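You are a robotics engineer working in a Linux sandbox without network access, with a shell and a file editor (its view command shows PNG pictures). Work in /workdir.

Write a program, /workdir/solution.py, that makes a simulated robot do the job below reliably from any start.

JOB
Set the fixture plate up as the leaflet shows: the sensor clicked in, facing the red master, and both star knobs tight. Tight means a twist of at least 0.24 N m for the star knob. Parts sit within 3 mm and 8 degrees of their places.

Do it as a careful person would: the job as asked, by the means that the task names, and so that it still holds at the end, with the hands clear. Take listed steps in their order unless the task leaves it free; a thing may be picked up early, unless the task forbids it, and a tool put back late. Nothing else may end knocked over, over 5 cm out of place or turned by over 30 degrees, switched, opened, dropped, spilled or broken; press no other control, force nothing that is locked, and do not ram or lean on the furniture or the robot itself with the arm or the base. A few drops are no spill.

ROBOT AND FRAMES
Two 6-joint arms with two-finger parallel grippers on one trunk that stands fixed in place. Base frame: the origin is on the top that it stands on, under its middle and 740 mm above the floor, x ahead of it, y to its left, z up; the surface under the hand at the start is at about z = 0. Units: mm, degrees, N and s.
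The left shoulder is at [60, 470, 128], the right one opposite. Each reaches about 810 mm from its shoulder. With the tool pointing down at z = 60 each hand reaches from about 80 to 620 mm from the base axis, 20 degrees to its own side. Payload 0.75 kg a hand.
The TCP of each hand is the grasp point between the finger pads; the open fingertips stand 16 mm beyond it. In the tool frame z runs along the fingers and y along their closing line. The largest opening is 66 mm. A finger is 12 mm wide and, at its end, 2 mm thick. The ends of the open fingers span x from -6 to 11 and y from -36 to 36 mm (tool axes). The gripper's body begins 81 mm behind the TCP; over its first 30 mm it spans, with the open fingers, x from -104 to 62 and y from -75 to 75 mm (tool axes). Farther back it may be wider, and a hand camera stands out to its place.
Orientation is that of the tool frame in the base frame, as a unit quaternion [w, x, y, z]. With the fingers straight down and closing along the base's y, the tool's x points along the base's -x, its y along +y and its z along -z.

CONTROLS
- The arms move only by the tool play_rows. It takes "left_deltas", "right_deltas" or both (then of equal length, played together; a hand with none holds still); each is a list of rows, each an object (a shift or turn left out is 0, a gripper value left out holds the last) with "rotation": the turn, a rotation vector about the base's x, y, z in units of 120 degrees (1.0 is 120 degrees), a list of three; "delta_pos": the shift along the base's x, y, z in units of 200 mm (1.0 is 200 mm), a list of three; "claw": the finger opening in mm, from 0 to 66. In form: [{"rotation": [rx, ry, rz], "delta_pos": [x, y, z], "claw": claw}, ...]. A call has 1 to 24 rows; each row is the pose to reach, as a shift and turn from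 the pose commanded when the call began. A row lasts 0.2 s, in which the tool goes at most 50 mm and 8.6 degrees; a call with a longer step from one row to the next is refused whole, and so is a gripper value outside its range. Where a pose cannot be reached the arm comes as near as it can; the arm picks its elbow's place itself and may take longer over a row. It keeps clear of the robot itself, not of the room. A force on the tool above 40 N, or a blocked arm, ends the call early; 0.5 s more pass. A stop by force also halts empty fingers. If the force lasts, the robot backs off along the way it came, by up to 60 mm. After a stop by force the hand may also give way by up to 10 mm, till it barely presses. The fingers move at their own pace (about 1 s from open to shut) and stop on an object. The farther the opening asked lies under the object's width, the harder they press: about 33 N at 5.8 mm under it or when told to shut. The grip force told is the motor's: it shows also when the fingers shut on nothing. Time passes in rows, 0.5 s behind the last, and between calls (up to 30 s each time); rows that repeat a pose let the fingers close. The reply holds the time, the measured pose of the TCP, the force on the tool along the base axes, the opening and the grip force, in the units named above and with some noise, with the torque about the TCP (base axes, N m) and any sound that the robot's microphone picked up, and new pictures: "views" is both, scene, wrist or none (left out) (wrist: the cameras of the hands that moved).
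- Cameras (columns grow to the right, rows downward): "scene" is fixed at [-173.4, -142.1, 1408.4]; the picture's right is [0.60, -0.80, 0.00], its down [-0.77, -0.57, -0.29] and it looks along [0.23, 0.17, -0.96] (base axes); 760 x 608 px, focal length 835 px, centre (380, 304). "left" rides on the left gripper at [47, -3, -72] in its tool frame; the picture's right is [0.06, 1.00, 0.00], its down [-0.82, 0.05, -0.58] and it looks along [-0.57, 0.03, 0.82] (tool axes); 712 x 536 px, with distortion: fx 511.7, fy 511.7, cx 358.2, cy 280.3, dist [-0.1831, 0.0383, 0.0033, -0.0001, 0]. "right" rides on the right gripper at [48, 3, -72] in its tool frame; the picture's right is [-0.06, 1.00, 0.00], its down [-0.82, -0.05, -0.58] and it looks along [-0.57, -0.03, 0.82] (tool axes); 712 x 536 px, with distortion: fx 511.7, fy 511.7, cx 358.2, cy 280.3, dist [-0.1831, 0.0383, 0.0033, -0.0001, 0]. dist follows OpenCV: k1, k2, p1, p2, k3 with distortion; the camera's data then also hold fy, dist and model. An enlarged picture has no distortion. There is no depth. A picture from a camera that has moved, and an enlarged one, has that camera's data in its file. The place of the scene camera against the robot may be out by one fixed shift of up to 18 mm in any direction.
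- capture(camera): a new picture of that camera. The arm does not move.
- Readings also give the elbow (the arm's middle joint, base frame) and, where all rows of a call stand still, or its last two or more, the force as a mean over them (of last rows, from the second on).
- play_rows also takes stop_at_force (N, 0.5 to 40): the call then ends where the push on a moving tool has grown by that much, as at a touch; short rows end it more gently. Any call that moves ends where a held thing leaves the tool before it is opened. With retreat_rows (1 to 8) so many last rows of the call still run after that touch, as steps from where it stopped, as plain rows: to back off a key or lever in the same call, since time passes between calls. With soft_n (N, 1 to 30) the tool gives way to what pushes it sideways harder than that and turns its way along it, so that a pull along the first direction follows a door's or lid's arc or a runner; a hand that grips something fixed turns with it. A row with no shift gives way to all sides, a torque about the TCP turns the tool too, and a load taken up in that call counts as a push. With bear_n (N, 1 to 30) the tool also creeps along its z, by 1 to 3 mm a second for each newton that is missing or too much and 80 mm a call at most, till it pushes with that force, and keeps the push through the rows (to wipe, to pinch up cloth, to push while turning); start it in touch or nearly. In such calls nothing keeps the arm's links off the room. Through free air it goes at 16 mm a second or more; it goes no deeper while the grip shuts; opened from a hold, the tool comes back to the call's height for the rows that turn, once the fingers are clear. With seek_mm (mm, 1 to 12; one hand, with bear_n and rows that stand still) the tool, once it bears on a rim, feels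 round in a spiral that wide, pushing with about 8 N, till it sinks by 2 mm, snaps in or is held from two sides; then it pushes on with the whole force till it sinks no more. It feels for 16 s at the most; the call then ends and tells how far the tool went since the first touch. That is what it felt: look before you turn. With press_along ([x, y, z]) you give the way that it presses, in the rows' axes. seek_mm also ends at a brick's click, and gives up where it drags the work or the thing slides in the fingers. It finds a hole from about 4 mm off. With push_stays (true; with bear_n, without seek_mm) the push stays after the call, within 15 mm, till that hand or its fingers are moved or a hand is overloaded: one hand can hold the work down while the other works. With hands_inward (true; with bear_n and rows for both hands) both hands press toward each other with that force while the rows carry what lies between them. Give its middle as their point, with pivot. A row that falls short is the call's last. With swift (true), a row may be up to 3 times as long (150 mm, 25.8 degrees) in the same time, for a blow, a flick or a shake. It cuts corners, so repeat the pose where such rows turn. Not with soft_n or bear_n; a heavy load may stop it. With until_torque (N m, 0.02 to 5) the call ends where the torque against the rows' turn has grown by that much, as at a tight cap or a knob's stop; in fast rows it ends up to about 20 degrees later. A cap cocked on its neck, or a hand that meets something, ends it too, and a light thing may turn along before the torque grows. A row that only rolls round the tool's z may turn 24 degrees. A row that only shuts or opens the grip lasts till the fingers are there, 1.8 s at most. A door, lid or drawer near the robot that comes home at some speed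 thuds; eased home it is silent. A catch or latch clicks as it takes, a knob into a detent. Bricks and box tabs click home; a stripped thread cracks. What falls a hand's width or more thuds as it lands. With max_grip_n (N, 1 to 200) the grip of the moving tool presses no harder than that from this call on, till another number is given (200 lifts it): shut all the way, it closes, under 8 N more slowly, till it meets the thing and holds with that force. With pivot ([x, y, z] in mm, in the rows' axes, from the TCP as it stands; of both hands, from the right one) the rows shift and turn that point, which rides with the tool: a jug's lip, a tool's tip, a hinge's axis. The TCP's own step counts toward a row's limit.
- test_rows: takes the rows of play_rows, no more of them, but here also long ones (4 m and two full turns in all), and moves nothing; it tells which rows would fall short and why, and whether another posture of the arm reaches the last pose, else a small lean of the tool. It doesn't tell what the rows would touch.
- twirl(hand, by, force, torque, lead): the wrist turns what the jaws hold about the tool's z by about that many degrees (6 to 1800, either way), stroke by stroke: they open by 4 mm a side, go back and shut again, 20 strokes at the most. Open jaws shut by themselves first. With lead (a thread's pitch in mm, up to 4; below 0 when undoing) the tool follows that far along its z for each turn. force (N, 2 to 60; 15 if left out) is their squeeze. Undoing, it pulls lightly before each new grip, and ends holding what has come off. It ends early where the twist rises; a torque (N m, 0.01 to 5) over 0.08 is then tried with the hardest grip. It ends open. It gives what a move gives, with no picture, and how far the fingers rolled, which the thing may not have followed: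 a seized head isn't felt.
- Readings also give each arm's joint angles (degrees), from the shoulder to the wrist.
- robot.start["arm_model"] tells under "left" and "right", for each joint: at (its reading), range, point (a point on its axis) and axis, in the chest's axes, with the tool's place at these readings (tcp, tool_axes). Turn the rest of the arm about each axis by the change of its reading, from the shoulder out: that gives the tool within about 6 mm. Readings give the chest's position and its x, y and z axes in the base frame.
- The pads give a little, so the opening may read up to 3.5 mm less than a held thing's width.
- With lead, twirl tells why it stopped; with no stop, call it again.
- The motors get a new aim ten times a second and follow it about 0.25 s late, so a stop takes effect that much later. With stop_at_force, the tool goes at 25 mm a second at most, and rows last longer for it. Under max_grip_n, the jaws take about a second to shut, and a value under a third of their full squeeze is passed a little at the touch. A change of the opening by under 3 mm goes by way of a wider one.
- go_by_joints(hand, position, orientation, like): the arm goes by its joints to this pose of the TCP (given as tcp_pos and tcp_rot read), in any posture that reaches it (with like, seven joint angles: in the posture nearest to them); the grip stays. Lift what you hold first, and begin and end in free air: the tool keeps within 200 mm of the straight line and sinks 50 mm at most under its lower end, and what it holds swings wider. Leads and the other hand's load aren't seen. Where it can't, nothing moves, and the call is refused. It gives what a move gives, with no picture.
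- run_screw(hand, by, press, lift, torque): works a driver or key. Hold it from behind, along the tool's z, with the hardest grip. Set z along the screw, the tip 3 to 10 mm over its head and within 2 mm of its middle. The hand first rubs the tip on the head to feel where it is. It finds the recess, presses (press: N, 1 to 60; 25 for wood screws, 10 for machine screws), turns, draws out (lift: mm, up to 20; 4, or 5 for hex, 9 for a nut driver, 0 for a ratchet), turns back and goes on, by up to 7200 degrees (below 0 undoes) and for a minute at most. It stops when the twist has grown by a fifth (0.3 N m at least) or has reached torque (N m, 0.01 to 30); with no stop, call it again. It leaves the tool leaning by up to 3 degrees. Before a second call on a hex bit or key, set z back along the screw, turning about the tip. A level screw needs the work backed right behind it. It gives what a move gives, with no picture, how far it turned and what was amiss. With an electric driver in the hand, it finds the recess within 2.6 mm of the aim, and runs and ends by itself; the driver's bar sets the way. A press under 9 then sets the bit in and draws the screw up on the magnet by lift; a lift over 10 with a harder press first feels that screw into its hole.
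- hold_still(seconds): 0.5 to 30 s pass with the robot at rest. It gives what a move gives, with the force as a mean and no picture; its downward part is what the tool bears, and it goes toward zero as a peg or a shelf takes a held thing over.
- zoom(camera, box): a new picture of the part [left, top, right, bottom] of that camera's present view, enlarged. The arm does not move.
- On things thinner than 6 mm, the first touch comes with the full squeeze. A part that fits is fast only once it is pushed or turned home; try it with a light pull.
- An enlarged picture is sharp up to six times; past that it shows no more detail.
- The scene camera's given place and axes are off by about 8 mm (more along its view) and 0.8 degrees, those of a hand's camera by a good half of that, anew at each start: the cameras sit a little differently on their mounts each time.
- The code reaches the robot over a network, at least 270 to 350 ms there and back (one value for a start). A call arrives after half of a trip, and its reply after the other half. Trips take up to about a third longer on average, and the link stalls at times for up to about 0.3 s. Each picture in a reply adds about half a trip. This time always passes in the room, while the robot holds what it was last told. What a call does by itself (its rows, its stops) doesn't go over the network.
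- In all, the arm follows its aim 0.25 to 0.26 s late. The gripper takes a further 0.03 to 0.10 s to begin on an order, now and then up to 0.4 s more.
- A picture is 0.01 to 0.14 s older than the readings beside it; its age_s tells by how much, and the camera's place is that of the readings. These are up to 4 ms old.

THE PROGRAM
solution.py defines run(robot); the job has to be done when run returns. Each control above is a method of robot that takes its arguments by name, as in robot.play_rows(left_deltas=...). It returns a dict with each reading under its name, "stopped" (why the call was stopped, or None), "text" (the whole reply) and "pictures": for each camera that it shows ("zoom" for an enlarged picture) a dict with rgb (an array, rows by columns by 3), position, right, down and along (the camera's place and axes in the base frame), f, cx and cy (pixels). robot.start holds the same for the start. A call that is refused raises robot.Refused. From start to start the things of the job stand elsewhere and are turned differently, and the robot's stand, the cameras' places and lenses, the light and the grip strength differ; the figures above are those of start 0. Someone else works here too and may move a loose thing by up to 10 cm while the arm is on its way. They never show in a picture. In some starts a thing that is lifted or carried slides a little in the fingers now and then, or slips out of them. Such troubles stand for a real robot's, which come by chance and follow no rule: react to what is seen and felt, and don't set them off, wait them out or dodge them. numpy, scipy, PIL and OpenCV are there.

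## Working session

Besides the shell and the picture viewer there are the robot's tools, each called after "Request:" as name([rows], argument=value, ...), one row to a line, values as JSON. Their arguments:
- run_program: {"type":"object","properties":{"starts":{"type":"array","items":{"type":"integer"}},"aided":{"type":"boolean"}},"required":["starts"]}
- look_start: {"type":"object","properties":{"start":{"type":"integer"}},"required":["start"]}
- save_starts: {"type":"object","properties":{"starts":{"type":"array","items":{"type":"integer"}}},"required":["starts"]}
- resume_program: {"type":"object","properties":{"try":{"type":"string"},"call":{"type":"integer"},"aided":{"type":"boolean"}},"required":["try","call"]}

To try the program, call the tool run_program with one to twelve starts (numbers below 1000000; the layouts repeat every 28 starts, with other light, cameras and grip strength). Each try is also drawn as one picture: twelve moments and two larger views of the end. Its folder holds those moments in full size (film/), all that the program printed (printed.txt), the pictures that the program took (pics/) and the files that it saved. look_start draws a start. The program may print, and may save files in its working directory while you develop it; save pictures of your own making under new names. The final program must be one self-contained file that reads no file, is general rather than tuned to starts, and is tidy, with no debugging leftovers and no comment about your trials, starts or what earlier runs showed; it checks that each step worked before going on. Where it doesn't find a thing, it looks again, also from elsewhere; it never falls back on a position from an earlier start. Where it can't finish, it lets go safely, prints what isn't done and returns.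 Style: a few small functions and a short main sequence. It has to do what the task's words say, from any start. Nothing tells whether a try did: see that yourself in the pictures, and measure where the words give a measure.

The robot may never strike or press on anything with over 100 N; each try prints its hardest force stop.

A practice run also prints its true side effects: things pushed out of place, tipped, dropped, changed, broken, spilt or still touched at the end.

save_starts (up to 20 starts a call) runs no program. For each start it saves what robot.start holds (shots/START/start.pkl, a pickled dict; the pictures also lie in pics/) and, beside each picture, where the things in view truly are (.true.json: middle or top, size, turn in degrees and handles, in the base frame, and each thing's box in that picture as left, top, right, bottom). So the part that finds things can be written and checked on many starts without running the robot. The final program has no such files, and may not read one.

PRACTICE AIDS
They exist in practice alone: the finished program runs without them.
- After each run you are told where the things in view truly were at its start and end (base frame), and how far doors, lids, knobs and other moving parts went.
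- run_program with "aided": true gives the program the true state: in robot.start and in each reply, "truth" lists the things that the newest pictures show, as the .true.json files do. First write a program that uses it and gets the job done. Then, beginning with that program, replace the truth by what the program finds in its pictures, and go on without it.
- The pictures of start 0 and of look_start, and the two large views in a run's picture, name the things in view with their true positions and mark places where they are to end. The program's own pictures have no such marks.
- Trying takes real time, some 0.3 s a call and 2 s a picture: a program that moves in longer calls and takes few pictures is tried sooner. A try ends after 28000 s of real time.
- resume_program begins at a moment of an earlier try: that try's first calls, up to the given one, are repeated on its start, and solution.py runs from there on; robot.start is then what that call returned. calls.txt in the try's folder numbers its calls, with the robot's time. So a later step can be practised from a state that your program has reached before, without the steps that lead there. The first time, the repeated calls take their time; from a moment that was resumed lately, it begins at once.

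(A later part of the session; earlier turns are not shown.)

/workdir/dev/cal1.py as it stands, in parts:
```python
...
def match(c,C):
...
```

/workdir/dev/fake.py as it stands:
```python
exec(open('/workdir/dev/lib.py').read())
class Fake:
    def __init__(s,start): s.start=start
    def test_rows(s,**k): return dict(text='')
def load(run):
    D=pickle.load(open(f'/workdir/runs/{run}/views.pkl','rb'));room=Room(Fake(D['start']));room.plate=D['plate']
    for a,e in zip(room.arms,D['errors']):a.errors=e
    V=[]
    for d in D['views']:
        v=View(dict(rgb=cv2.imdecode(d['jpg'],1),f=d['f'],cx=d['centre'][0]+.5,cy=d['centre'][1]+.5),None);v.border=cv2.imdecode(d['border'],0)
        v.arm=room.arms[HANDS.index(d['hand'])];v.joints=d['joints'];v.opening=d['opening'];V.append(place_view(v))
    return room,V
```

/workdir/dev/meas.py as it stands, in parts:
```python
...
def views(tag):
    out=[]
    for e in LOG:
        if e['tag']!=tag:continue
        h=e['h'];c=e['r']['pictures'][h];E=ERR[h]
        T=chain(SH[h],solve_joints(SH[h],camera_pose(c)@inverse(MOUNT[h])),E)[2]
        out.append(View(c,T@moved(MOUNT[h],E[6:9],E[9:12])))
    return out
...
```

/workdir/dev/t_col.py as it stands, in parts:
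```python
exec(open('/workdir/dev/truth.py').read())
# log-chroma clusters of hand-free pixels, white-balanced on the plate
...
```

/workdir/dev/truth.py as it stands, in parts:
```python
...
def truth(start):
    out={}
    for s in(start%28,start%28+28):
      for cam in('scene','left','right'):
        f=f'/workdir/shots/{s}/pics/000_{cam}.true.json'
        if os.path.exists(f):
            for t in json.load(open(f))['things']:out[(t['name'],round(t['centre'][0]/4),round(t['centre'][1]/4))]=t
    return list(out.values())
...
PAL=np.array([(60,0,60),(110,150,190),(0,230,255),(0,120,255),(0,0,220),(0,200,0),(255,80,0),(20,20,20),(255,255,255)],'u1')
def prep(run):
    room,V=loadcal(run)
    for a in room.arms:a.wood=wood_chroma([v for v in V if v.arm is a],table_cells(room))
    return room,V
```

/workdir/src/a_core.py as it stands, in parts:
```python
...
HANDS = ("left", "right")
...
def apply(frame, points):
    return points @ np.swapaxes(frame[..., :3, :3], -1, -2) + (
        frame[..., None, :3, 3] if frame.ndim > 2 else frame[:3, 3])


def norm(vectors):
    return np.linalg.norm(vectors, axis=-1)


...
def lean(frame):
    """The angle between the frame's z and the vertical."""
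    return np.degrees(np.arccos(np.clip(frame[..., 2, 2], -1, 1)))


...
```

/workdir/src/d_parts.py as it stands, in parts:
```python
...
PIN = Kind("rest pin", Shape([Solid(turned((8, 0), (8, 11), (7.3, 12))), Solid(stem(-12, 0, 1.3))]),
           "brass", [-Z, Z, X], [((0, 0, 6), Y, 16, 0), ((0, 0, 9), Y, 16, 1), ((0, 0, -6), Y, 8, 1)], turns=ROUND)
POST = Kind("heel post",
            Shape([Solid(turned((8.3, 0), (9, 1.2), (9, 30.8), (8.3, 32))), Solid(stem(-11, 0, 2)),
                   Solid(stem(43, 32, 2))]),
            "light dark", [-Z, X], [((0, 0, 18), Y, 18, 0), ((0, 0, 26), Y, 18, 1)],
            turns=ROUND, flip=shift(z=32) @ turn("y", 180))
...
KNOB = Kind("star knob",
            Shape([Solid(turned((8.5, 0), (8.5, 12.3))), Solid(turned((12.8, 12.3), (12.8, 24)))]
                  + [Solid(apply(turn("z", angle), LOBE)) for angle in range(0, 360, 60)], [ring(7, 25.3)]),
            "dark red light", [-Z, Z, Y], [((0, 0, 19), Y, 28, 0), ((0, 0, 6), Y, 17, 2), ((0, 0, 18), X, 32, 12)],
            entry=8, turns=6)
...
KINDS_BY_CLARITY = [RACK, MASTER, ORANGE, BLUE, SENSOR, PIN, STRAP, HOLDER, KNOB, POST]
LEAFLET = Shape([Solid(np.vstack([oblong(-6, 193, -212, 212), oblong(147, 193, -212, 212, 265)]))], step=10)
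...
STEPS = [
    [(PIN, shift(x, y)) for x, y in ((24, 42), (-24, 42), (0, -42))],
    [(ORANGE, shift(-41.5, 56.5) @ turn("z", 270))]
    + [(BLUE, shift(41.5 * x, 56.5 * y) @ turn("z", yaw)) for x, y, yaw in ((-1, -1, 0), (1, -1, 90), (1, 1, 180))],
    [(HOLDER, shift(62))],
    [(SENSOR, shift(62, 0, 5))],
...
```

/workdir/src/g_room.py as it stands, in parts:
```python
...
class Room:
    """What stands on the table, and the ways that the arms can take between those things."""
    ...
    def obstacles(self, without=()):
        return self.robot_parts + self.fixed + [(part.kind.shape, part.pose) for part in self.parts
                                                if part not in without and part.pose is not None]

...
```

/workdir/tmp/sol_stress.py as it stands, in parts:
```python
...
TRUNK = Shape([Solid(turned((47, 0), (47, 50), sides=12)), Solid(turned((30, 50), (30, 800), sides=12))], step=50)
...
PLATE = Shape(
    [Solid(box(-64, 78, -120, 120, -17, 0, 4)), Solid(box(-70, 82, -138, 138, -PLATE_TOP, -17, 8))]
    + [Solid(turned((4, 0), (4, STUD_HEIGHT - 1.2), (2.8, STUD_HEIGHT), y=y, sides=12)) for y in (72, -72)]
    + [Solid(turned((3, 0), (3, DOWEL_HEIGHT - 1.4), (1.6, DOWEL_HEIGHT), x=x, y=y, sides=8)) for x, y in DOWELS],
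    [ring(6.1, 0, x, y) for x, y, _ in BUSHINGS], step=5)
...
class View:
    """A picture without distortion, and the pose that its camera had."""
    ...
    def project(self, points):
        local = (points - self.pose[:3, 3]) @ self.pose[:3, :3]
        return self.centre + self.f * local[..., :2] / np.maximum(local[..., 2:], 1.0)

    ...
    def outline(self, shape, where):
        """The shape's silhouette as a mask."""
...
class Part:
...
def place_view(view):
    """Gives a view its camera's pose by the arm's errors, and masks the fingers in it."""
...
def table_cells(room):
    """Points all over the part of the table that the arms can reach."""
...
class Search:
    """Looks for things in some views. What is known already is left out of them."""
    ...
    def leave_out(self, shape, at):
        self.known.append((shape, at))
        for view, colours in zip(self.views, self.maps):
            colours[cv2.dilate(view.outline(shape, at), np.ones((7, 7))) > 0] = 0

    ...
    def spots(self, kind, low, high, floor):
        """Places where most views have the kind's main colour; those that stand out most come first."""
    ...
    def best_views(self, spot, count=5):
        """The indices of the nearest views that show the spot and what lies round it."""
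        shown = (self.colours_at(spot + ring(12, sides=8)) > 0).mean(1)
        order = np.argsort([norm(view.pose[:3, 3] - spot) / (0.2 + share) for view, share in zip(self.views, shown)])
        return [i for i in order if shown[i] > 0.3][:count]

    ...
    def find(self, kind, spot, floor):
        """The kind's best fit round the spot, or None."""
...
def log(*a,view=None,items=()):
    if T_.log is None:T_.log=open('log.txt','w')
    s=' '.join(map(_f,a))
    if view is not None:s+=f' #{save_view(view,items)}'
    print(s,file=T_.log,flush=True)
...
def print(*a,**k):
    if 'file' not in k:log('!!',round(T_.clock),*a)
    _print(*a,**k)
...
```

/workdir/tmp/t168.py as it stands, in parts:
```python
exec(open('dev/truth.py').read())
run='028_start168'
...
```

View /workdir/tmp/m.png

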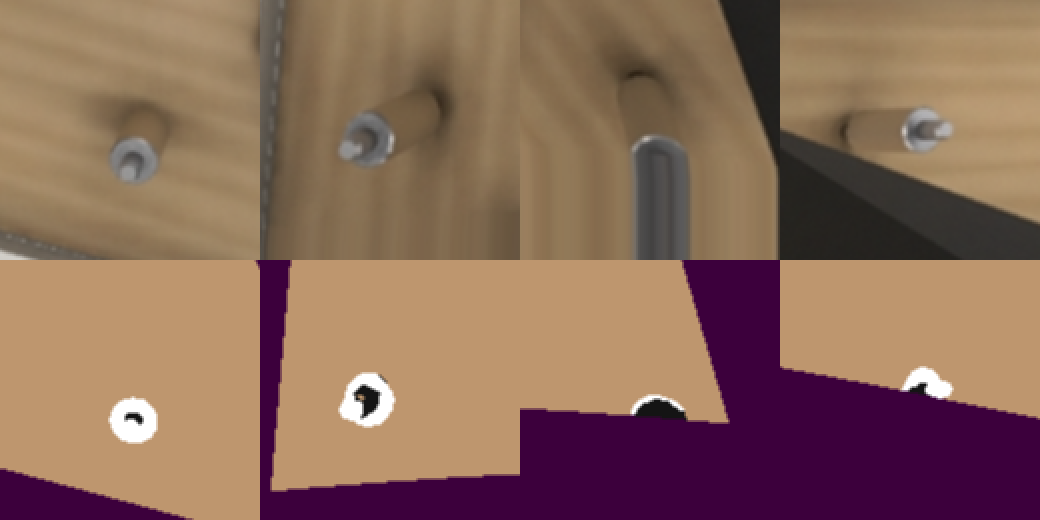

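```bash
cd /workdir; export OMP_NUM_THREADS=1 OPENBLAS_NUM_THREADS=1; cat > tmp/tpost.py <<'E'
exec(open('dev/truth.py').read())
import glob
NAME={k.name:k for k in KINDS_BY_CLARITY}
for run in sys.argv[1:]:
    run=run.split('/')[-1]
    try:
        room,V=prep(run);S=pickle.load(open(f'runs/{run}/s01.pkl','rb'))
    except Exception as e: print(run,'skip');continue
    room.parts=[Part(NAME[n],T) for n,T,i in S['parts']]
    room.fixed=[(PLATE,room.plate)]+([] if S['leaf'] is None else [(LEAFLET,S['leaf'])])
    cells=table_cells(room);out=''
    for kind in (POST,PIN,KNOB):
        own=[p for p in room.parts if p.kind is kind and p.pose is not None]
        s=Search(V,room.obstacles(own));T=[];F=[]
        for sp in itertools.islice(s.spots(kind,cells.min(0)[:2]-15,cells.max(0)[:2]+15,0),12):
            f=s.find(kind,sp,0)
            if not f:continue
            m=apply(f.pose,kind.shape.middle)
            d=min([norm(m-p.middle) for p in own]+[999])
            if d<6:
                if f.score>.45:s.leave_out(kind.shape,f.pose)
                T.append(round(f.score,2))
            elif f.score>.2:F.append((round(f.score,2),int(d),*m.round().astype(int).tolist(),f.samples))
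        out+=f'\n   {kind.name} {[float(t) for t in T]} false {[(float(a),*b) for a,*b in F]}'
    print(run,out,flush=True)
E
ls -d runs/02[78]_start* | xargs -n 12 -P 2 timeout 560 python3 tmp/tpost.py
```

```text
028_start146 
   heel post [0.76, 0.8] false [(0.43, 135, -39, 22, 27, 189), (0.32, 111, -23, 41, 24, 347), (0.41, 135, -39, 23, 26, 190), (0.4, 140, -41, 16, 27, 114), (0.3, 88, 4, 43, 26, 447), (0.39, 99, -10, 43, 27, 196)]
   rest pin [0.59, 0.77, 0.79] false []
   star knob [0.71, 0.64] false []
027_start141 
   heel post [0.61, 0.67] false [(0.38, 103, 221, 284, 11, 311), (0.4, 104, 221, 285, 8, 396), (0.27, 272, -37, 23, 9, 192), (0.3, 274, -39, 20, 9, 192), (0.25, 261, -31, 32, 9, 203), (0.24, 294, -46, -1, 9, 108), (0.3, 274, -39, 20, 9, 192), (0.2, 389, 162, 623, 9, 321)]
   rest pin [0.7, 0.73, 0.7] false []
   star knob [0.73, 0.71] false [(0.23, 865, 509, 617, 12, 250), (0.27, 885, 507, 639, 12, 234), (0.25, 865, 508, 618, 12, 234), (0.23, 892, 510, 645, 12, 248), (0.27, 885, 507, 639, 12, 234)]
028_start148 
   heel post [0.71, 0.69] false [(0.33, 366, -41, 20, 6, 163), (0.26, 362, -39, 22, 9, 168), (0.26, 384, -46, 1, 9, 97), (0.33, 366, -41, 20, 6, 163), (0.27, 389, -45, -6, 9, 95), (0.24, 382, 378, 638, 8, 451)]
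   rest pin [0.68, 0.72, 0.75] false []
   star knob [0.73, 0.72] false [(0.23, 999, 560, 631, 13, 225), (0.23, 999, 560, 631, 13, 225)]
027_start143 
   heel post [0.55, 0.7] false [(0.46, 195, 46, 7, 26, 88), (0.32, 193, 45, 10, 26, 269), (0.22, 190, 44, 20, 7, 488), (0.52, 211, 8, 43, 27, 62)]
   rest pin [0.77, 0.72, 0.62] false []
   star knob [0.64, 0.69] false [(0.38, 547, 611, -647, 14, 123)]
028_start153 
   heel post [0.66, 0.57] false [(0.39, 111, -41, 10, 28, 255), (0.38, 118, -45, 3, 26, 248), (0.25, 613, 142, 664, 2, 412), (0.34, 126, -40, -20, 27, 190), (0.39, 111, -41, 10, 28, 255), (0.32, 104, -38, 26, 10, 181), (0.29, 602, 169, 649, 8, 391)]
   rest pin [0.72, 0.59, 0.8] false []
   star knob [0.72, 0.77] false [(0.25, 782, 602, 610, 12, 277), (0.27, 787, 544, 624, 12, 332), (0.37, 799, 612, 625, 11, 263), (0.27, 787, 544, 624, 12, 332), (0.25, 773, 543, 610, 12, 355), (0.34, 789, 544, 626, 15, 326), (0.22, 798, 552, 634, 12, 282), (0.35, 792, 545, 629, 14, 264), (0.29, 792, 565, 626, 16, 271)]
027_start145 
   heel post [0.75, 0.74] false [(0.28, 250, -27, 35, 26, 191), (0.35, 348, 144, 612, 18, 388), (0.28, 328, 211, 611, 11, 392), (0.33, 345, 152, 611, 10, 391), (0.38, 324, 242, 612, 20, 410), (0.35, 348, 144, 612, 18, 388), (0.28, 367, 383, 642, 7, 281), (0.28, 250, -27, 35, 26, 191), (0.21, 368, 382, 643, 9, 286)]
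   rest pin [0.73, 0.8, 0.76] false []
   star knob [0.72, 0.77] false [(0.21, 910, 580, 617, 13, 504)]
028_start154 
   heel post [0.66, 0.72] false [(0.22, 193, -17, 37, 8, 353)]
   rest pin [0.69, 0.68, 0.68] false []
   star knob [0.68, 0.74] false []
027_start149 
   heel post [0.73, 0.68] false [(0.64, 266, -46, -2, 31, 64), (0.34, 258, -42, 22, 26, 103), (0.5, 258, -43, 18, 26, 139), (0.32, 252, -37, 25, 9, 87), (0.44, 262, -40, -14, 25, 87), (0.41, 245, -31, 35, 27, 122)]
   rest pin [0.81, 0.76, 0.75] false []
   star knob [0.77, 0.75] false []
028_start157 
   heel post [0.75, 0.8] false [(0.48, 104, 44, -3, 27, 237), (0.37, 105, 44, -4, 27, 324), (0.42, 92, 35, 29, 26, 205)]
   rest pin [0.81, 0.72] false []
   star knob [0.76, 0.77] false [(0.32, 291, 29, 28, 14, 244)]
028_start168 
   heel post [0.62] false [(0.4, 183, 51, 3, 29, 219), (0.33, 183, 51, 4, 27, 371), (0.31, 283, 166, 336, 27, 529), (0.37, 183, 51, 5, 30, 365), (0.45, 186, 50, -2, 27, 214), (0.22, 186, 44, 26, 8, 559), (0.37, 283, 160, 335, 25, 511), (0.36, 312, 275, 367, 9, 71)]
   rest pin [0.74, 0.81, 0.48] false []
   star knob [0.7, 0.77] false [(0.22, 697, 168, 503, 14, 287), (0.2, 718, 158, 523, 14, 367), (0.2, 681, 168, 487, 14, 217)]
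028_start170 
   heel post [0.68, 0.63] false [(0.4, 489, -43, -8, 29, 188), (0.37, 481, -41, 5, 32, 143), (0.35, 478, -42, 14, 27, 188), (0.32, 491, -42, -14, 27, 183)]
   rest pin [0.65, 0.74, 0.74] false []
   star knob [0.68, 0.73] false [(0.4, 430, -39, -13, 15, 87)]
028_start175 
   heel post [0.69, 0.68] false []
   rest pin [0.74, 0.63, 0.64] false []
   star knob [0.65, 0.7] false [(0.21, 128, 154, -426, 14, 317)]
028_start183 
   heel post [0.76, 0.68] false []
   rest pin [0.73, 0.72, 0.79] false []
   star knob [0.74, 0.76] false [(0.25, 456, 556, -660, 12, 350)]
028_start184 
   heel post [0.76, 0.72] false [(0.35, 190, 43, 10, 27, 185), (0.34, 177, 44, 27, 9, 87)]
   rest pin [0.7, 0.75, 0.72] false []
   star knob [0.7, 0.73] false [(0.46, 147, 40, -9, 14, 110), (0.46, 147, 40, -9, 14, 110)]
028_start187 
   heel post [0.77, 0.75] false []
   rest pin [0.72, 0.78] false []
   star knob [0.74, 0.74] false [(0.24, 888, 576, 579, 12, 344), (0.2, 895, 577, 586, 12, 334), (0.2, 902, 579, 594, 12, 335), (0.2, 895, 577, 586, 12, 334), (0.21, 902, 580, 593, 14, 338)]
028_start214 
   heel post [0.66, 0.56] false [(0.32, 198, 34, -30, 26, 251), (0.36, 186, 38, -19, 31, 139), (0.22, 197, 34, -29, 27, 416)]
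   rest pin [0.72, 0.57, 0.58] false []
   star knob [0.69, 0.77] false [(0.24, 601, 506, -659, 12, 227), (0.29, 193, 22, -32, 8, 236), (0.36, 596, 496, -660, 9, 241)]Traceback (most recent call last):
  File "/workdir/tmp/tpost.py", line 16, in <module>
    f=s.find(kind,sp,0)
  File "/workdir/src/k_search.py", line 97, in find
    guesses = self.guesses(kind, spot, chosen[:3], floor) if chosen else []
              ~~~~~~~~~~~~^^^^^^^^^^^^^^^^^^^^^^^^^^^^^^^
  File "/workdir/src/k_search.py", line 88, in guesses
    total += cv2.matchTemplate(image[y:y + mask.shape[0] + 2 * reach, x:x + mask.shape[1] + 2 * reach],
             ~~~~~~~~~~~~~~~~~^^^^^^^^^^^^^^^^^^^^^^^^^^^^^^^^^^^^^^^^^^^^^^^^^^^^^^^^^^^^^^^^^^^^^^^^^
                               mask, cv2.TM_CCORR)
                               ^^^^^^^^^^^^^^^^^^^
cv2.error: OpenCV(4.12.0) /io/opencv/modules/imgproc/src/templmatch.cpp:1179: error: (-215:Assertion failed) _img.size().height <= _templ.size().height && _img.size().width <= _templ.size().width in function 'matchTemplate'
```

```bash
cd /workdir; cat src/d_models.py src/c_shape.py; grep -E "^!!|^==|^identify|drag|put_aside" runs/028_start214/log.txt | cut -c1-170 | sed -n 12,45p
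```

```text
# ---------------------------------------------------------------- the robot and the plate

PAD_MIDDLE = 2.5  # along the tool's x


@functools.lru_cache(maxsize=None)
def fingers(opening):
    one = np.vstack([oblong(-2, 8.5, 0, 1.5, 16), oblong(-21, 27, 4.5, 25, -38), oblong(-27, 27, 4.5, 25, -48),
                     oblong(-21, 21, 5, 25, -75)]) + [0, opening / 2, 0]
    return Shape([Solid(one), Solid(one * [1, -1, 1])], step=10)


GRIPPER_BODY = Shape([Solid(box(-33, 33, -77, 77, -103, -70)), Solid(box(33, 63, -14, 14, -98, -70)),
                      Solid(box(-106, -33, -26, 26, -142, -84)), Solid(box(-33, 33, -42, 42, -235, -103))], step=50)
ARM_FOOT = Shape([Solid(box(-102, 102, -102, 102, 0, 5, 59)), Solid(turned((66, 5), (66, 170), sides=12)),
                  Solid(box(-215, -66, -65, 65, 0, 80))], step=50)
TRUNK = Shape([Solid(turned((47, 0), (47, 50), sides=12)), Solid(turned((30, 50), (30, 800), sides=12))], step=50)
# Where things may stand, as long as the table has not been looked over.
UNSEEN = Shape([Solid(box(-100, 900, -900, 900, 0, 95)),
                Solid(np.vstack([oblong(400, 900, -500, 500), oblong(600, 900, -500, 500, 290)]))], step=500)

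PLATE_TOP, DOWEL_HEIGHT, STUD_HEIGHT = 32.0, 11.0, 52.0
BUSHINGS = np.array([(x, y, 0.0) for x in (-24, 0, 24) for y in (42, -42)] + [(0, 102, 0), (0, -102, 0)])
DOWELS = [(a * x, b * y) for x, y in ((26.5, 62), (47, 41.5)) for a in (1, -1) for b in (1, -1)] + [(62, 19), (62, -19)]
PLATE = Shape(
    [Solid(box(-64, 78, -120, 120, -17, 0, 4)), Solid(box(-70, 82, -138, 138, -PLATE_TOP, -17, 8))]
    + [Solid(turned((4, 0), (4, STUD_HEIGHT - 1.2), (2.8, STUD_HEIGHT), y=y, sides=12)) for y in (72, -72)]
    + [Solid(turned((3, 0), (3, DOWEL_HEIGHT - 1.4), (1.6, DOWEL_HEIGHT), x=x, y=y, sides=8)) for x, y in DOWELS],
    [ring(6.1, 0, x, y) for x, y, _ in BUSHINGS], step=5)
PLATE_FACE = Shape(PLATE.solids[:1], step=50)


# ---------------------------------------------------------------- shapes

def ring(radius, z=0.0, x=0.0, y=0.0, sides=24):
    angle = np.arange(sides) * 2 * np.pi / sides
    return np.c_[x + radius * np.cos(angle), y + radius * np.sin(angle), np.full(sides, z)]


def oblong(x0, x1, y0, y1, z=0.0, cut=0.0):
    """A rectangle at height z with its corners cut off."""
    corners = [(x0, y0 + cut), (x0 + cut, y0), (x1 - cut, y0), (x1, y0 + cut),
               (x1, y1 - cut), (x1 - cut, y1), (x0 + cut, y1), (x0, y1 - cut)]
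    return np.c_[corners[::1 if cut else 2], np.full(8 if cut else 4, z)]


def prism(outline, z0, z1):
    return np.vstack([np.c_[np.array(outline)[:, :2], np.full(len(outline), z)] for z in (z0, z1)])


def box(x0, x1, y0, y1, z0, z1, cut=0.0):
    return prism(oblong(x0, x1, y0, y1, cut=cut), z0, z1)


def turned(*profile, x=0.0, y=0.0, sides=24):
    """The corners of a round body, from pairs of radius and height."""
    return np.vstack([ring(radius, z, x, y, sides) for radius, z in profile])


def edge_samples(start, end, normal_a, normal_b, step):
    """Rows of point, direction and the normals of the two faces that meet there."""
    count = max(1, round(norm(end - start) / step))
    points = start + (np.arange(count)[:, None] + 0.5) / count * (end - start)
    return np.hstack([points, np.tile(np.r_[unit(end - start), normal_a, normal_b], (count, 1))])


class Solid:
    """A convex body, given by its corners."""

    def __init__(self, corners):
        self.hull = ConvexHull(corners)
        self.corners = corners[self.hull.vertices]
        self.planes = np.unique(self.hull.equations.round(5) + 0.0, axis=0)
        self.middle = (corners.min(0) + corners.max(0)) / 2
        self.radius = norm(corners - self.middle).max()
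        self.frame = np.vstack([self.corners, self.edges(max(3.0, self.radius / 12))[:, :3]])

    def edges(self, step):
        hull, normals = self.hull, self.hull.equations[:, :3]
        return np.vstack([
            edge_samples(*hull.points[np.delete(hull.simplices[a], k)], normals[a], normals[b], step)
            for a, others in enumerate(hull.neighbors) for k, b in enumerate(others)
            if a < b and normals[a] @ normals[b] < 0.9999])

    def distance(self, points):
        """A lower bound of each point's distance from the body; below zero inside it."""
        return (points @ self.planes[:, :3].T + self.planes[:, 3]).max(-1)

    def hides(self, points, eye):
        """Which points have this body between them and the eye."""
        height = points @ self.planes[:, :3].T + self.planes[:, 3] + 0.05
        rate = self.planes[:, :3] @ eye + self.planes[:, 3] + 0.05 - height
        at = -height / np.where(np.abs(rate) < 1e-9, 1e-9, rate)
        return np.where(rate < 0, at, 0).max(-1) < np.where(rate >= 0, at, 1).min(-1)


class Shape:
    """Convex solids that touch one another, and outlines (holes, labels) drawn on their faces."""

    def __init__(self, solids, marks=(), step=1.5):
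        self.solids, self.marks = solids, marks
        self.corners = np.vstack([solid.corners for solid in solids])
        self.middle = (self.corners.min(0) + self.corners.max(0)) / 2
        self.radius = norm(self.corners - self.middle).max()
        rows = []
        for solid in solids:
            samples = solid.edges(step)
            for other in solids:
                if other is not solid:
                    samples = samples[other.distance(samples[:, :3]) > 0.02]
            rows.append(samples)
        for outline in marks:
            normal = unit(np.cross(outline[1] - outline[0], outline[2] - outline[1]))
            rows += [edge_samples(a, b, normal, -normal, step) for a, b in zip(outline, np.roll(outline, -1, 0))]
        self.samples = np.vstack(rows)
        self.is_mark = (self.samples[:, 6:9] * self.samples[:, 9:]).sum(1) < -0.999

    def seen_edges(self, eye):
        """The samples on outlines and sharp creases that show from eye, given in the shape's frame."""
        points, normal_a, normal_b = self.samples[:, :3], self.samples[:, 6:9], self.samples[:, 9:]
        sight = unit(eye - points)
        a, b = (sight * normal_a).sum(1), (sight * normal_b).sum(1)
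        crease = (np.minimum(a, b) > 0) & ((normal_a * normal_b).sum(1) < 0.8)
        samples = self.samples[np.where(self.is_mark, a > 0.15, (a * b < 0) | crease)]
        return samples[~self.hides(samples[:, :3], eye)]

    def hides(self, points, eye):
        hidden, rays = np.zeros(len(points), bool), unit(points - eye)
        for solid in self.solids:
            near = norm(np.cross(rays, solid.middle - eye)) < solid.radius
            if near.any():
                hidden[near] |= solid.hides(points[near], eye)
        return hidden


def gap(shape, poses, other, at, cap=25.0):
    """The room, up to cap, between a shape at each of these poses and another shape."""
    there = inverse(at) @ poses
    room = np.full(len(poses), cap)
    if norm(apply(there, shape.middle[None]) - other.middle).min() > shape.radius + other.radius + cap:
        return room
    back = inverse(there)
    for mine, theirs in itertools.product(shape.solids, other.solids):
        near = np.maximum(theirs.distance(apply(there, mine.middle[None]))[:, 0] - mine.radius,
                          mine.distance(apply(back, theirs.middle[None]))[:, 0] - theirs.radius) < room
        if near.any():
            room[near] = np.min([room[near], theirs.distance(apply(there[near], mine.frame)).min(1),
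                                 mine.distance(apply(back[near], theirs.frame)).min(1)], 0)
    return room
== 912 sensor left final 1.99 [268.1 456.2 0.0] 0 > [314.4 49.4 37.0] 0 tilt 0 0 w 24
== 983 heel post left final 0.05 [73.3 164.2 11.0] 0 > [252.0 151.1 32.0] 0 tilt 0 0 w 18
!! 1008 Step 5: the heel post has left the left hand.
identify 2 1019 2 views 4 s post NONE
identify 3 1038 4 views 8 s post NONE
identify 4 1176 28 views 16 s post[38.0 -23.5 26.2]9
== 1176 heel post left final 0.05 [473.6 312.8 11.0] 0 > [252.0 151.1 32.0] 0 tilt 0 0 w 18
drag_clear
!! 1289 Step 5: the heel post is not seen where it was.
!! 1313 Looking round: the right arm finds no way to [-107.   12.  224.].
identify 5 1334 3 views 1 s post NONE
identify 6 1359 5 views 2 s post[39.0 -22.5 27.0]0
drag_clear
!! 1411 Step 5: the heel post is not seen where it was.
identify 7 1447 2 views 1 s post[30.2 34.0 12.6]97
drag_clear
!! 1447 Step 5: no arm could bring a heel post to its seat from where it was.
identify 8 1506 3 views 3 s post NONE
identify 9 1539 5 views 2 s post NONE
identify 10 1666 28 views 14 s post NONE
identify 11 1791 50 views 16 s post NONE
identify 12 1832 2 views 1 s post NONE
identify 13 1868 5 views 3 s post NONE
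identify 14 1985 27 views 7 s post[87.7 166.2 9.0]90
== 1985 heel post left final 14.80 [90.9 181.9 9.0] 90 > [252.8 -52.9 64.0] 180 tilt 45 45 w 18
== 2085 master right final 0.23 [289.5 -330.4 0.0] 0 > [252.4 49.1 44.0] 0 tilt 8 8 w 28
== 2152 clamp strap left final 2.62 [370.9 96.1 0.0] 0 > [252.1 121.1 64.0] 0 tilt 0 0 w 22
drag_clear
!! 2253 Step 7: no arm could bring a clamp strap to its seat from where it was.
identify 15 2272 2 views 1 s strap[374.0 -3.3 6.0]0
== 2272 clamp strap right final 2.21 [373.8 -5.3 0.0] 0 > [252.7 -22.9 64.0] 0 tilt 0 0 w 22
== 2354 star knob right final 0.05 [161.7 -166.2 0.0] 0 > [252.7 -22.9 76.0] 0 tilt 0 0 w 28
== 2518 star knob right STOP 6.10 [30.8 -280.2 0.0] 0 > [110.0 0.0 0.0] 0 tilt 0 0 w 28
== 2571 star knob left final 0.05 [110.5 2.5 0.0] 0 > [252.1 121.1 76.0] 0 tilt 0 0 w 28
```

```bash
cd /workdir; export OMP_NUM_THREADS=1 OPENBLAS_NUM_THREADS=1; cat > tmp/ttrunk.py <<'E'
exec(open('dev/truth.py').read())
rows=[]
for run,P in (('028_start214',[38,-23.5,26]),('027_start149',[-46,-2,31]),('028_start157',[44,-3,27])):
    room,V=prep(run);P=np.array(P,float)
    s=Search(V,room.robot_parts);ims=[]
    for i in (s.best_views(P,5)*5)[:5]:
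        v=V[i];x,y=v.project(P).astype(int);im=np.ascontiguousarray(v.rgb[...,::-1]).copy()
        c=cv2.findContours(v.outline(TRUNK,np.eye(4)),cv2.RETR_LIST,cv2.CHAIN_APPROX_NONE)[0];cv2.drawContours(im,c,-1,(0,255,0),1);cv2.circle(im,(x,y),3,(0,0,255),-1)
        ims.append(cv2.getRectSubPix(im,(280,280),(float(x),float(y))))
    rows.append(np.hstack(ims))
cv2.imwrite('tmp/m.png',np.vstack(rows))
E
python3 tmp/ttrunk.py
```

```text
(no output)
```

View /workdir/tmp/m.png

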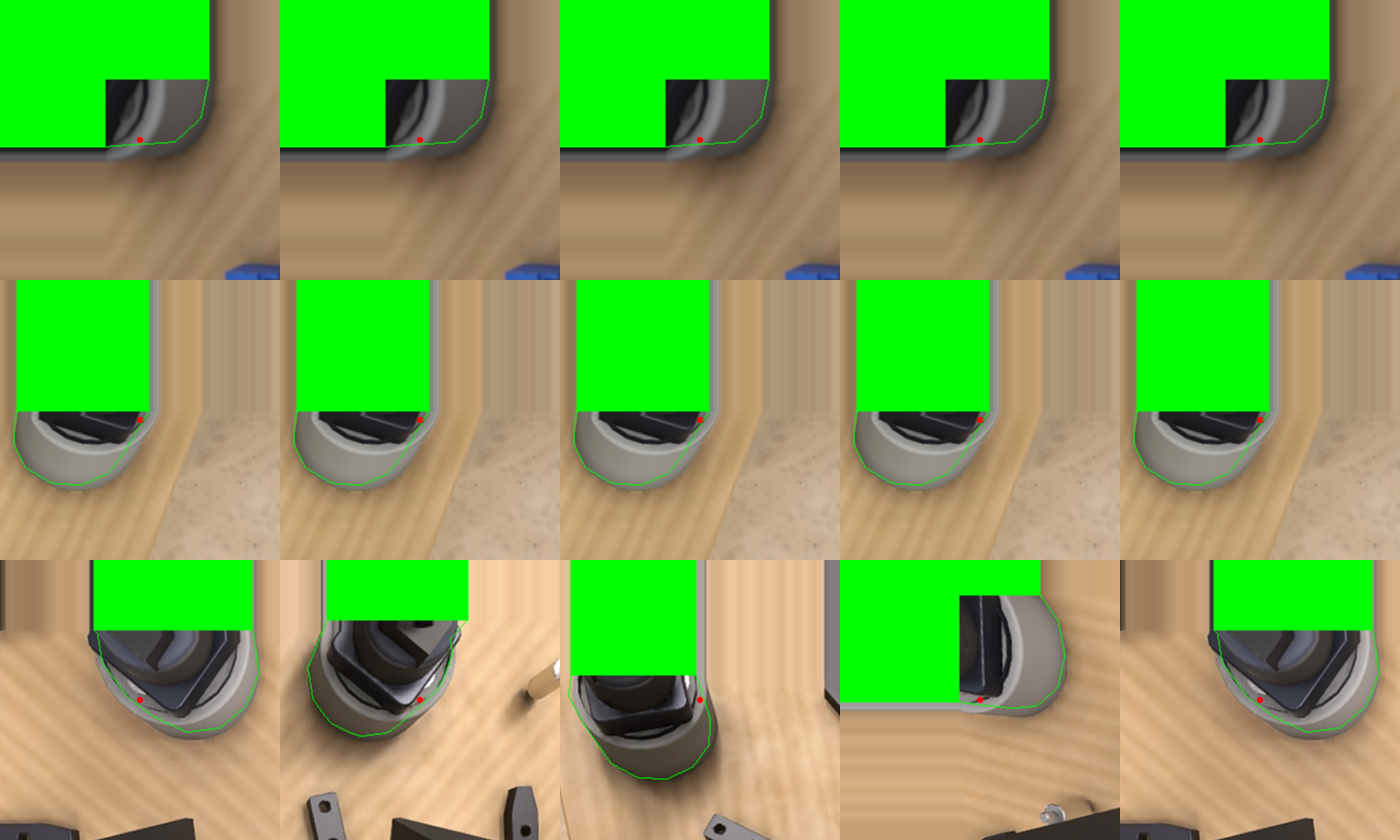

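```bash
cd /workdir; export OMP_NUM_THREADS=1 OPENBLAS_NUM_THREADS=1; cat > dev/t_ident.py <<'E'
exec(open('/workdir/dev/truth.py').read())
NAME={k.name:k for k in KINDS_BY_CLARITY};SEATS=[s for st in STEPS for k,s in st]
def load_id(run,n):
    D=pickle.load(open(f'/workdir/runs/{run}/views{n if n>1 else ""}.pkl','rb'));room=Room(Fake(D['start']));room.plate=D['plate']
    for a,e,w in zip(room.arms,D['errors'],D['wood']):a.errors=e;a.wood=w
    V=[]
    for d in D['views']:
        v=View(dict(rgb=cv2.imdecode(d['jpg'],1),f=d['f'],cx=d['centre'][0]+.5,cy=d['centre'][1]+.5),None);v.border=cv2.imdecode(d['border'],0)
        v.arm=room.arms[HANDS.index(d['hand'])];v.joints=d['joints'];v.opening=d['opening'];V.append(place_view(v))
    room.parts=[Part(NAME[n],T,None if i is None else SEATS[i]) for n,T,i in D['parts']]
    room.fixed=[(PLATE,room.plate)]+([] if D['leaf'] is None else [(LEAFLET,D['leaf'])])
    return room,V
def crops(s,P,n=5,size=110):
    ims=[]
    for i in s.best_views(P,n):
        v=s.views[i];x,y=v.project(P);cr=lambda im:cv2.resize(cv2.getRectSubPix(im,(size,size),(float(x),float(y))),(165,165),interpolation=cv2.INTER_NEAREST)
        ims.append(np.hstack([cr(np.ascontiguousarray(v.rgb[...,::-1])),cr(PAL[s.maps[i]])]))
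    return np.hstack(ims+[np.zeros((165,330,3),'u1')]*(n-len(ims)))
E
cat > tmp/t214.py <<'E'
exec(open('dev/t_ident.py').read())
P=np.array([87.7,166.2,9]);rows=[]
for n in (2,3,4,10,11,14):
    room,V=load_id('028_start214',n);s=Search(V,room.obstacles());cells=table_cells(room)
    spots=list(itertools.islice(s.spots(POST,cells.min(0)[:2]-15,cells.max(0)[:2]+15,0),60))
    print(n,len(V),len(spots),len(s.best_views(P)))
    for i,sp in enumerate(spots):
        if norm(sp[:2]-P[:2])<45:
            f=s.find(POST,sp,0);print('  ',i,sp,f and (round(f.score,2),apply(f.pose,POST.shape.middle).round(),round(lean(f.pose))))
    rows.append(crops(s,P,4))
cv2.imwrite('tmp/m.png',np.vstack(rows))
E
python3 tmp/t214.py
```

```text
2 2 4 2
   0 [ 83. 159.   8.] (np.float64(0.33), array([ 87., 165.,   9.]), 90)
   1 [ 86. 177.   8.] (np.float64(0.33), array([ 87., 165.,   9.]), 90)
   2 [ 77. 144.  20.] (np.float64(0.33), array([ 87., 165.,   9.]), 90)
   3 [ 98. 165.   8.] (np.float64(0.33), array([ 87., 165.,   9.]), 90)
3 4 6 4
   0 [ 86. 165.   8.] (np.float64(0.39), array([ 87., 165.,   8.]), 90)
   1 [ 89. 183.   8.] (np.float64(0.39), array([ 87., 165.,   8.]), 90)
   2 [ 80. 150.   8.] (np.float64(0.39), array([ 87., 165.,   8.]), 90)
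   4 [ 74. 177.  44.] (np.float64(0.39), array([ 87., 165.,   8.]), 90)
4 28 7 5
   0 [ 86. 165.   8.] (np.float64(0.45), array([ 87., 166.,   8.]), 90)
   1 [ 83. 147.   8.] (np.float64(0.45), array([ 87., 166.,   8.]), 90)
   2 [ 89. 183.   8.] (np.float64(0.45), array([ 87., 166.,   8.]), 90)
   4 [ 71. 159.  44.] (np.float64(0.45), array([ 87., 166.,   8.]), 90)
   5 [ 74. 177.  44.] (np.float64(0.45), array([ 87., 166.,   8.]), 90)
10 28 8 5
   0 [ 89. 171.   8.] (np.float64(0.41), array([ 88., 166.,   9.]), 90)
   1 [ 83. 156.  20.] (np.float64(0.41), array([ 88., 166.,   9.]), 90)
   2 [ 92. 189.   8.] (np.float64(0.45), array([ 88., 165.,  10.]), 90)
   3 [ 98. 150.  44.] (np.float64(0.41), array([ 88., 166.,   9.]), 90)
   5 [ 86. 138.  20.] (np.float64(0.3), array([ 87., 160.,   8.]), 90)
11 50 6 5
   0 [ 86. 162.   8.] (np.float64(0.36), array([ 88., 165.,   7.]), 92)
   1 [ 89. 180.   8.] (np.float64(0.37), array([ 88., 165.,   7.]), 91)
   2 [ 83. 144.   8.] (np.float64(0.37), array([ 88., 165.,   7.]), 92)
   5 [ 74. 174.  44.] (np.float64(0.37), array([ 88., 165.,   7.]), 92)
14 27 6 5
   0 [ 89. 165.   8.] (np.float64(0.47), array([ 88., 166.,   9.]), 90)
   1 [ 92. 183.  20.] (np.float64(0.47), array([ 88., 166.,   8.]), 90)
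   2 [ 83. 150.   8.] (np.float64(0.47), array([ 88., 166.,   9.]), 90)
   3 [101. 153.  44.] (np.float64(0.45), array([ 87., 166.,   7.]), 90)
```

View /workdir/tmp/m.png

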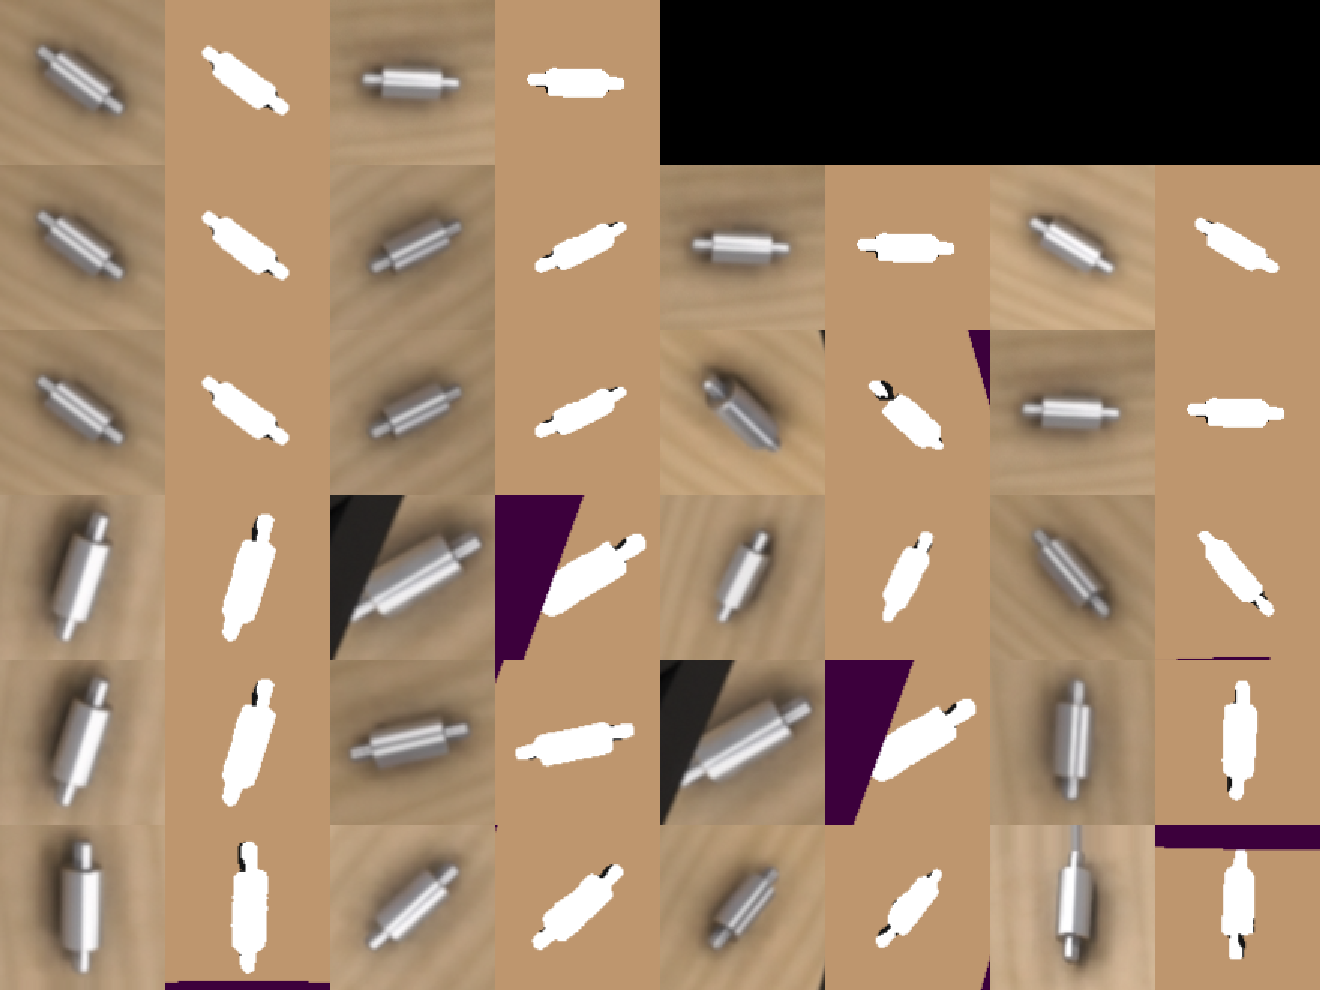

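```bash
cd /workdir; export OMP_NUM_THREADS=1 OPENBLAS_NUM_THREADS=1; python3 - <<'E'
import glob,re,collections,numpy as np
S=collections.defaultdict(list)
for f in glob.glob('runs/02[2-8]_start*/log.txt'):
    cur=None
    for l in open(f):
        m=re.match(r'== \d+ (.*?) (left|right) \S+ \S+ \[.*?\] (\d+) >',l)
        if m:cur=(m[1],'up' if int(m[3])<20 or int(m[3])>160 else 'lying')
        m=re.match(r'  (sight|measure_load|check_seated) ([\d.]+)',l)
        if m and cur:S[cur+(m[1],)].append(float(m[2]))
for k in sorted(S):
    v=np.sort(S[k]);print(k,len(v),'low',v[:6],'p10 %.2f med %.2f'%(np.percentile(v,10),np.median(v)))
E
```

```text
('blue corner locator', 'up', 'check_seated') 178 low [0.12 0.63 0.63 0.64 0.64 0.65] p10 0.68 med 0.74
('blue corner locator', 'up', 'measure_load') 196 low [0.33 0.42 0.47 0.52 0.57 0.58] p10 0.62 med 0.68
('blue corner locator', 'up', 'sight') 397 low [0.   0.   0.52 0.52 0.63 0.63] p10 0.71 med 0.77
('clamp strap', 'up', 'check_seated') 115 low [0.62 0.64 0.65 0.67 0.68 0.68] p10 0.70 med 0.78
('clamp strap', 'up', 'measure_load') 120 low [0.61 0.62 0.63 0.67 0.68 0.68] p10 0.70 med 0.76
('clamp strap', 'up', 'sight') 248 low [0.6  0.6  0.62 0.62 0.62 0.62] p10 0.68 med 0.79
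('heel post', 'lying', 'check_seated') 9 low [0.54 0.66 0.69 0.69 0.7  0.71] p10 0.64 med 0.70
('heel post', 'lying', 'measure_load') 14 low [0.45 0.57 0.62 0.63 0.64 0.65] p10 0.58 med 0.68
('heel post', 'lying', 'sight') 28 low [0.58 0.61 0.65 0.68 0.68 0.68] p10 0.67 med 0.73
('heel post', 'up', 'check_seated') 107 low [0.56 0.56 0.58 0.61 0.62 0.63] p10 0.66 med 0.71
('heel post', 'up', 'measure_load') 118 low [0.45 0.45 0.51 0.57 0.57 0.58] p10 0.62 med 0.70
('heel post', 'up', 'sight') 228 low [0.22 0.26 0.42 0.43 0.43 0.45] p10 0.54 med 0.67
('master', 'up', 'check_seated') 58 low [0.63 0.68 0.71 0.71 0.71 0.72] p10 0.72 med 0.77
('master', 'up', 'measure_load') 61 low [0.1  0.16 0.3  0.32 0.67 0.67] p10 0.68 med 0.71
('master', 'up', 'sight') 124 low [0.09 0.31 0.66 0.67 0.69 0.7 ] p10 0.73 med 0.76
('orange corner locator', 'lying', 'measure_load') 3 low [0.19 0.61 0.67] p10 0.27 med 0.61
('orange corner locator', 'lying', 'sight') 6 low [0.66 0.66 0.67 0.7  0.7  0.7 ] p10 0.66 med 0.69
('orange corner locator', 'up', 'check_seated') 59 low [0.65 0.66 0.66 0.67 0.68 0.68] p10 0.69 med 0.73
('orange corner locator', 'up', 'measure_load') 67 low [0.19 0.37 0.4  0.58 0.58 0.58] p10 0.60 med 0.65
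('orange corner locator', 'up', 'sight') 146 low [0.   0.   0.   0.   0.   0.51] p10 0.61 med 0.68
('rest pin', 'lying', 'check_seated') 23 low [0.59 0.65 0.67 0.68 0.68 0.68] p10 0.67 med 0.71
('rest pin', 'lying', 'measure_load') 42 low [0.33 0.33 0.34 0.36 0.37 0.42] p10 0.38 med 0.60
('rest pin', 'lying', 'sight') 80 low [0.37 0.38 0.43 0.45 0.45 0.49] p10 0.52 med 0.63
('rest pin', 'up', 'check_seated') 156 low [0.38 0.41 0.51 0.53 0.53 0.54] p10 0.57 med 0.62
('rest pin', 'up', 'measure_load') 209 low [0.32 0.37 0.37 0.47 0.51 0.51] p10 0.56 med 0.62
('rest pin', 'up', 'sight') 423 low [0. 0. 0. 0. 0. 0.] p10 0.52 med 0.61
('sensor', 'lying', 'measure_load') 3 low [0.42 0.47 0.72] p10 0.43 med 0.47
('sensor', 'lying', 'sight') 6 low [0.64 0.66 0.71 0.73 0.73 0.74] p10 0.65 med 0.72
('sensor', 'up', 'measure_load') 63 low [0.59 0.6  0.6  0.6  0.6  0.61] p10 0.61 med 0.66
('sensor', 'up', 'sight') 118 low [0.54 0.58 0.58 0.59 0.61 0.62] p10 0.66 med 0.73
('sensor holder', 'lying', 'measure_load') 2 low [0.39 0.77] p10 0.43 med 0.58
('sensor holder', 'lying', 'sight') 4 low [0.82 0.86 0.87 0.89] p10 0.83 med 0.86
('sensor holder', 'up', 'check_seated') 58 low [0.63 0.65 0.66 0.67 0.68 0.68] p10 0.68 med 0.73
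('sensor holder', 'up', 'measure_load') 73 low [0.61 0.66 0.66 0.67 0.68 0.69] p10 0.71 med 0.77
('sensor holder', 'up', 'sight') 156 low [0.68 0.69 0.69 0.7  0.71 0.71] p10 0.74 med 0.79
('star knob', 'up', 'check_seated') 109 low [0.47 0.5  0.52 0.52 0.52 0.52] p10 0.55 med 0.61
('star knob', 'up', 'measure_load') 232 low [0.4  0.43 0.43 0.44 0.44 0.45] p10 0.49 med 0.53
('star knob', 'up', 'sight') 467 low [0.   0.48 0.49 0.5  0.5  0.51] p10 0.57 med 0.63
```

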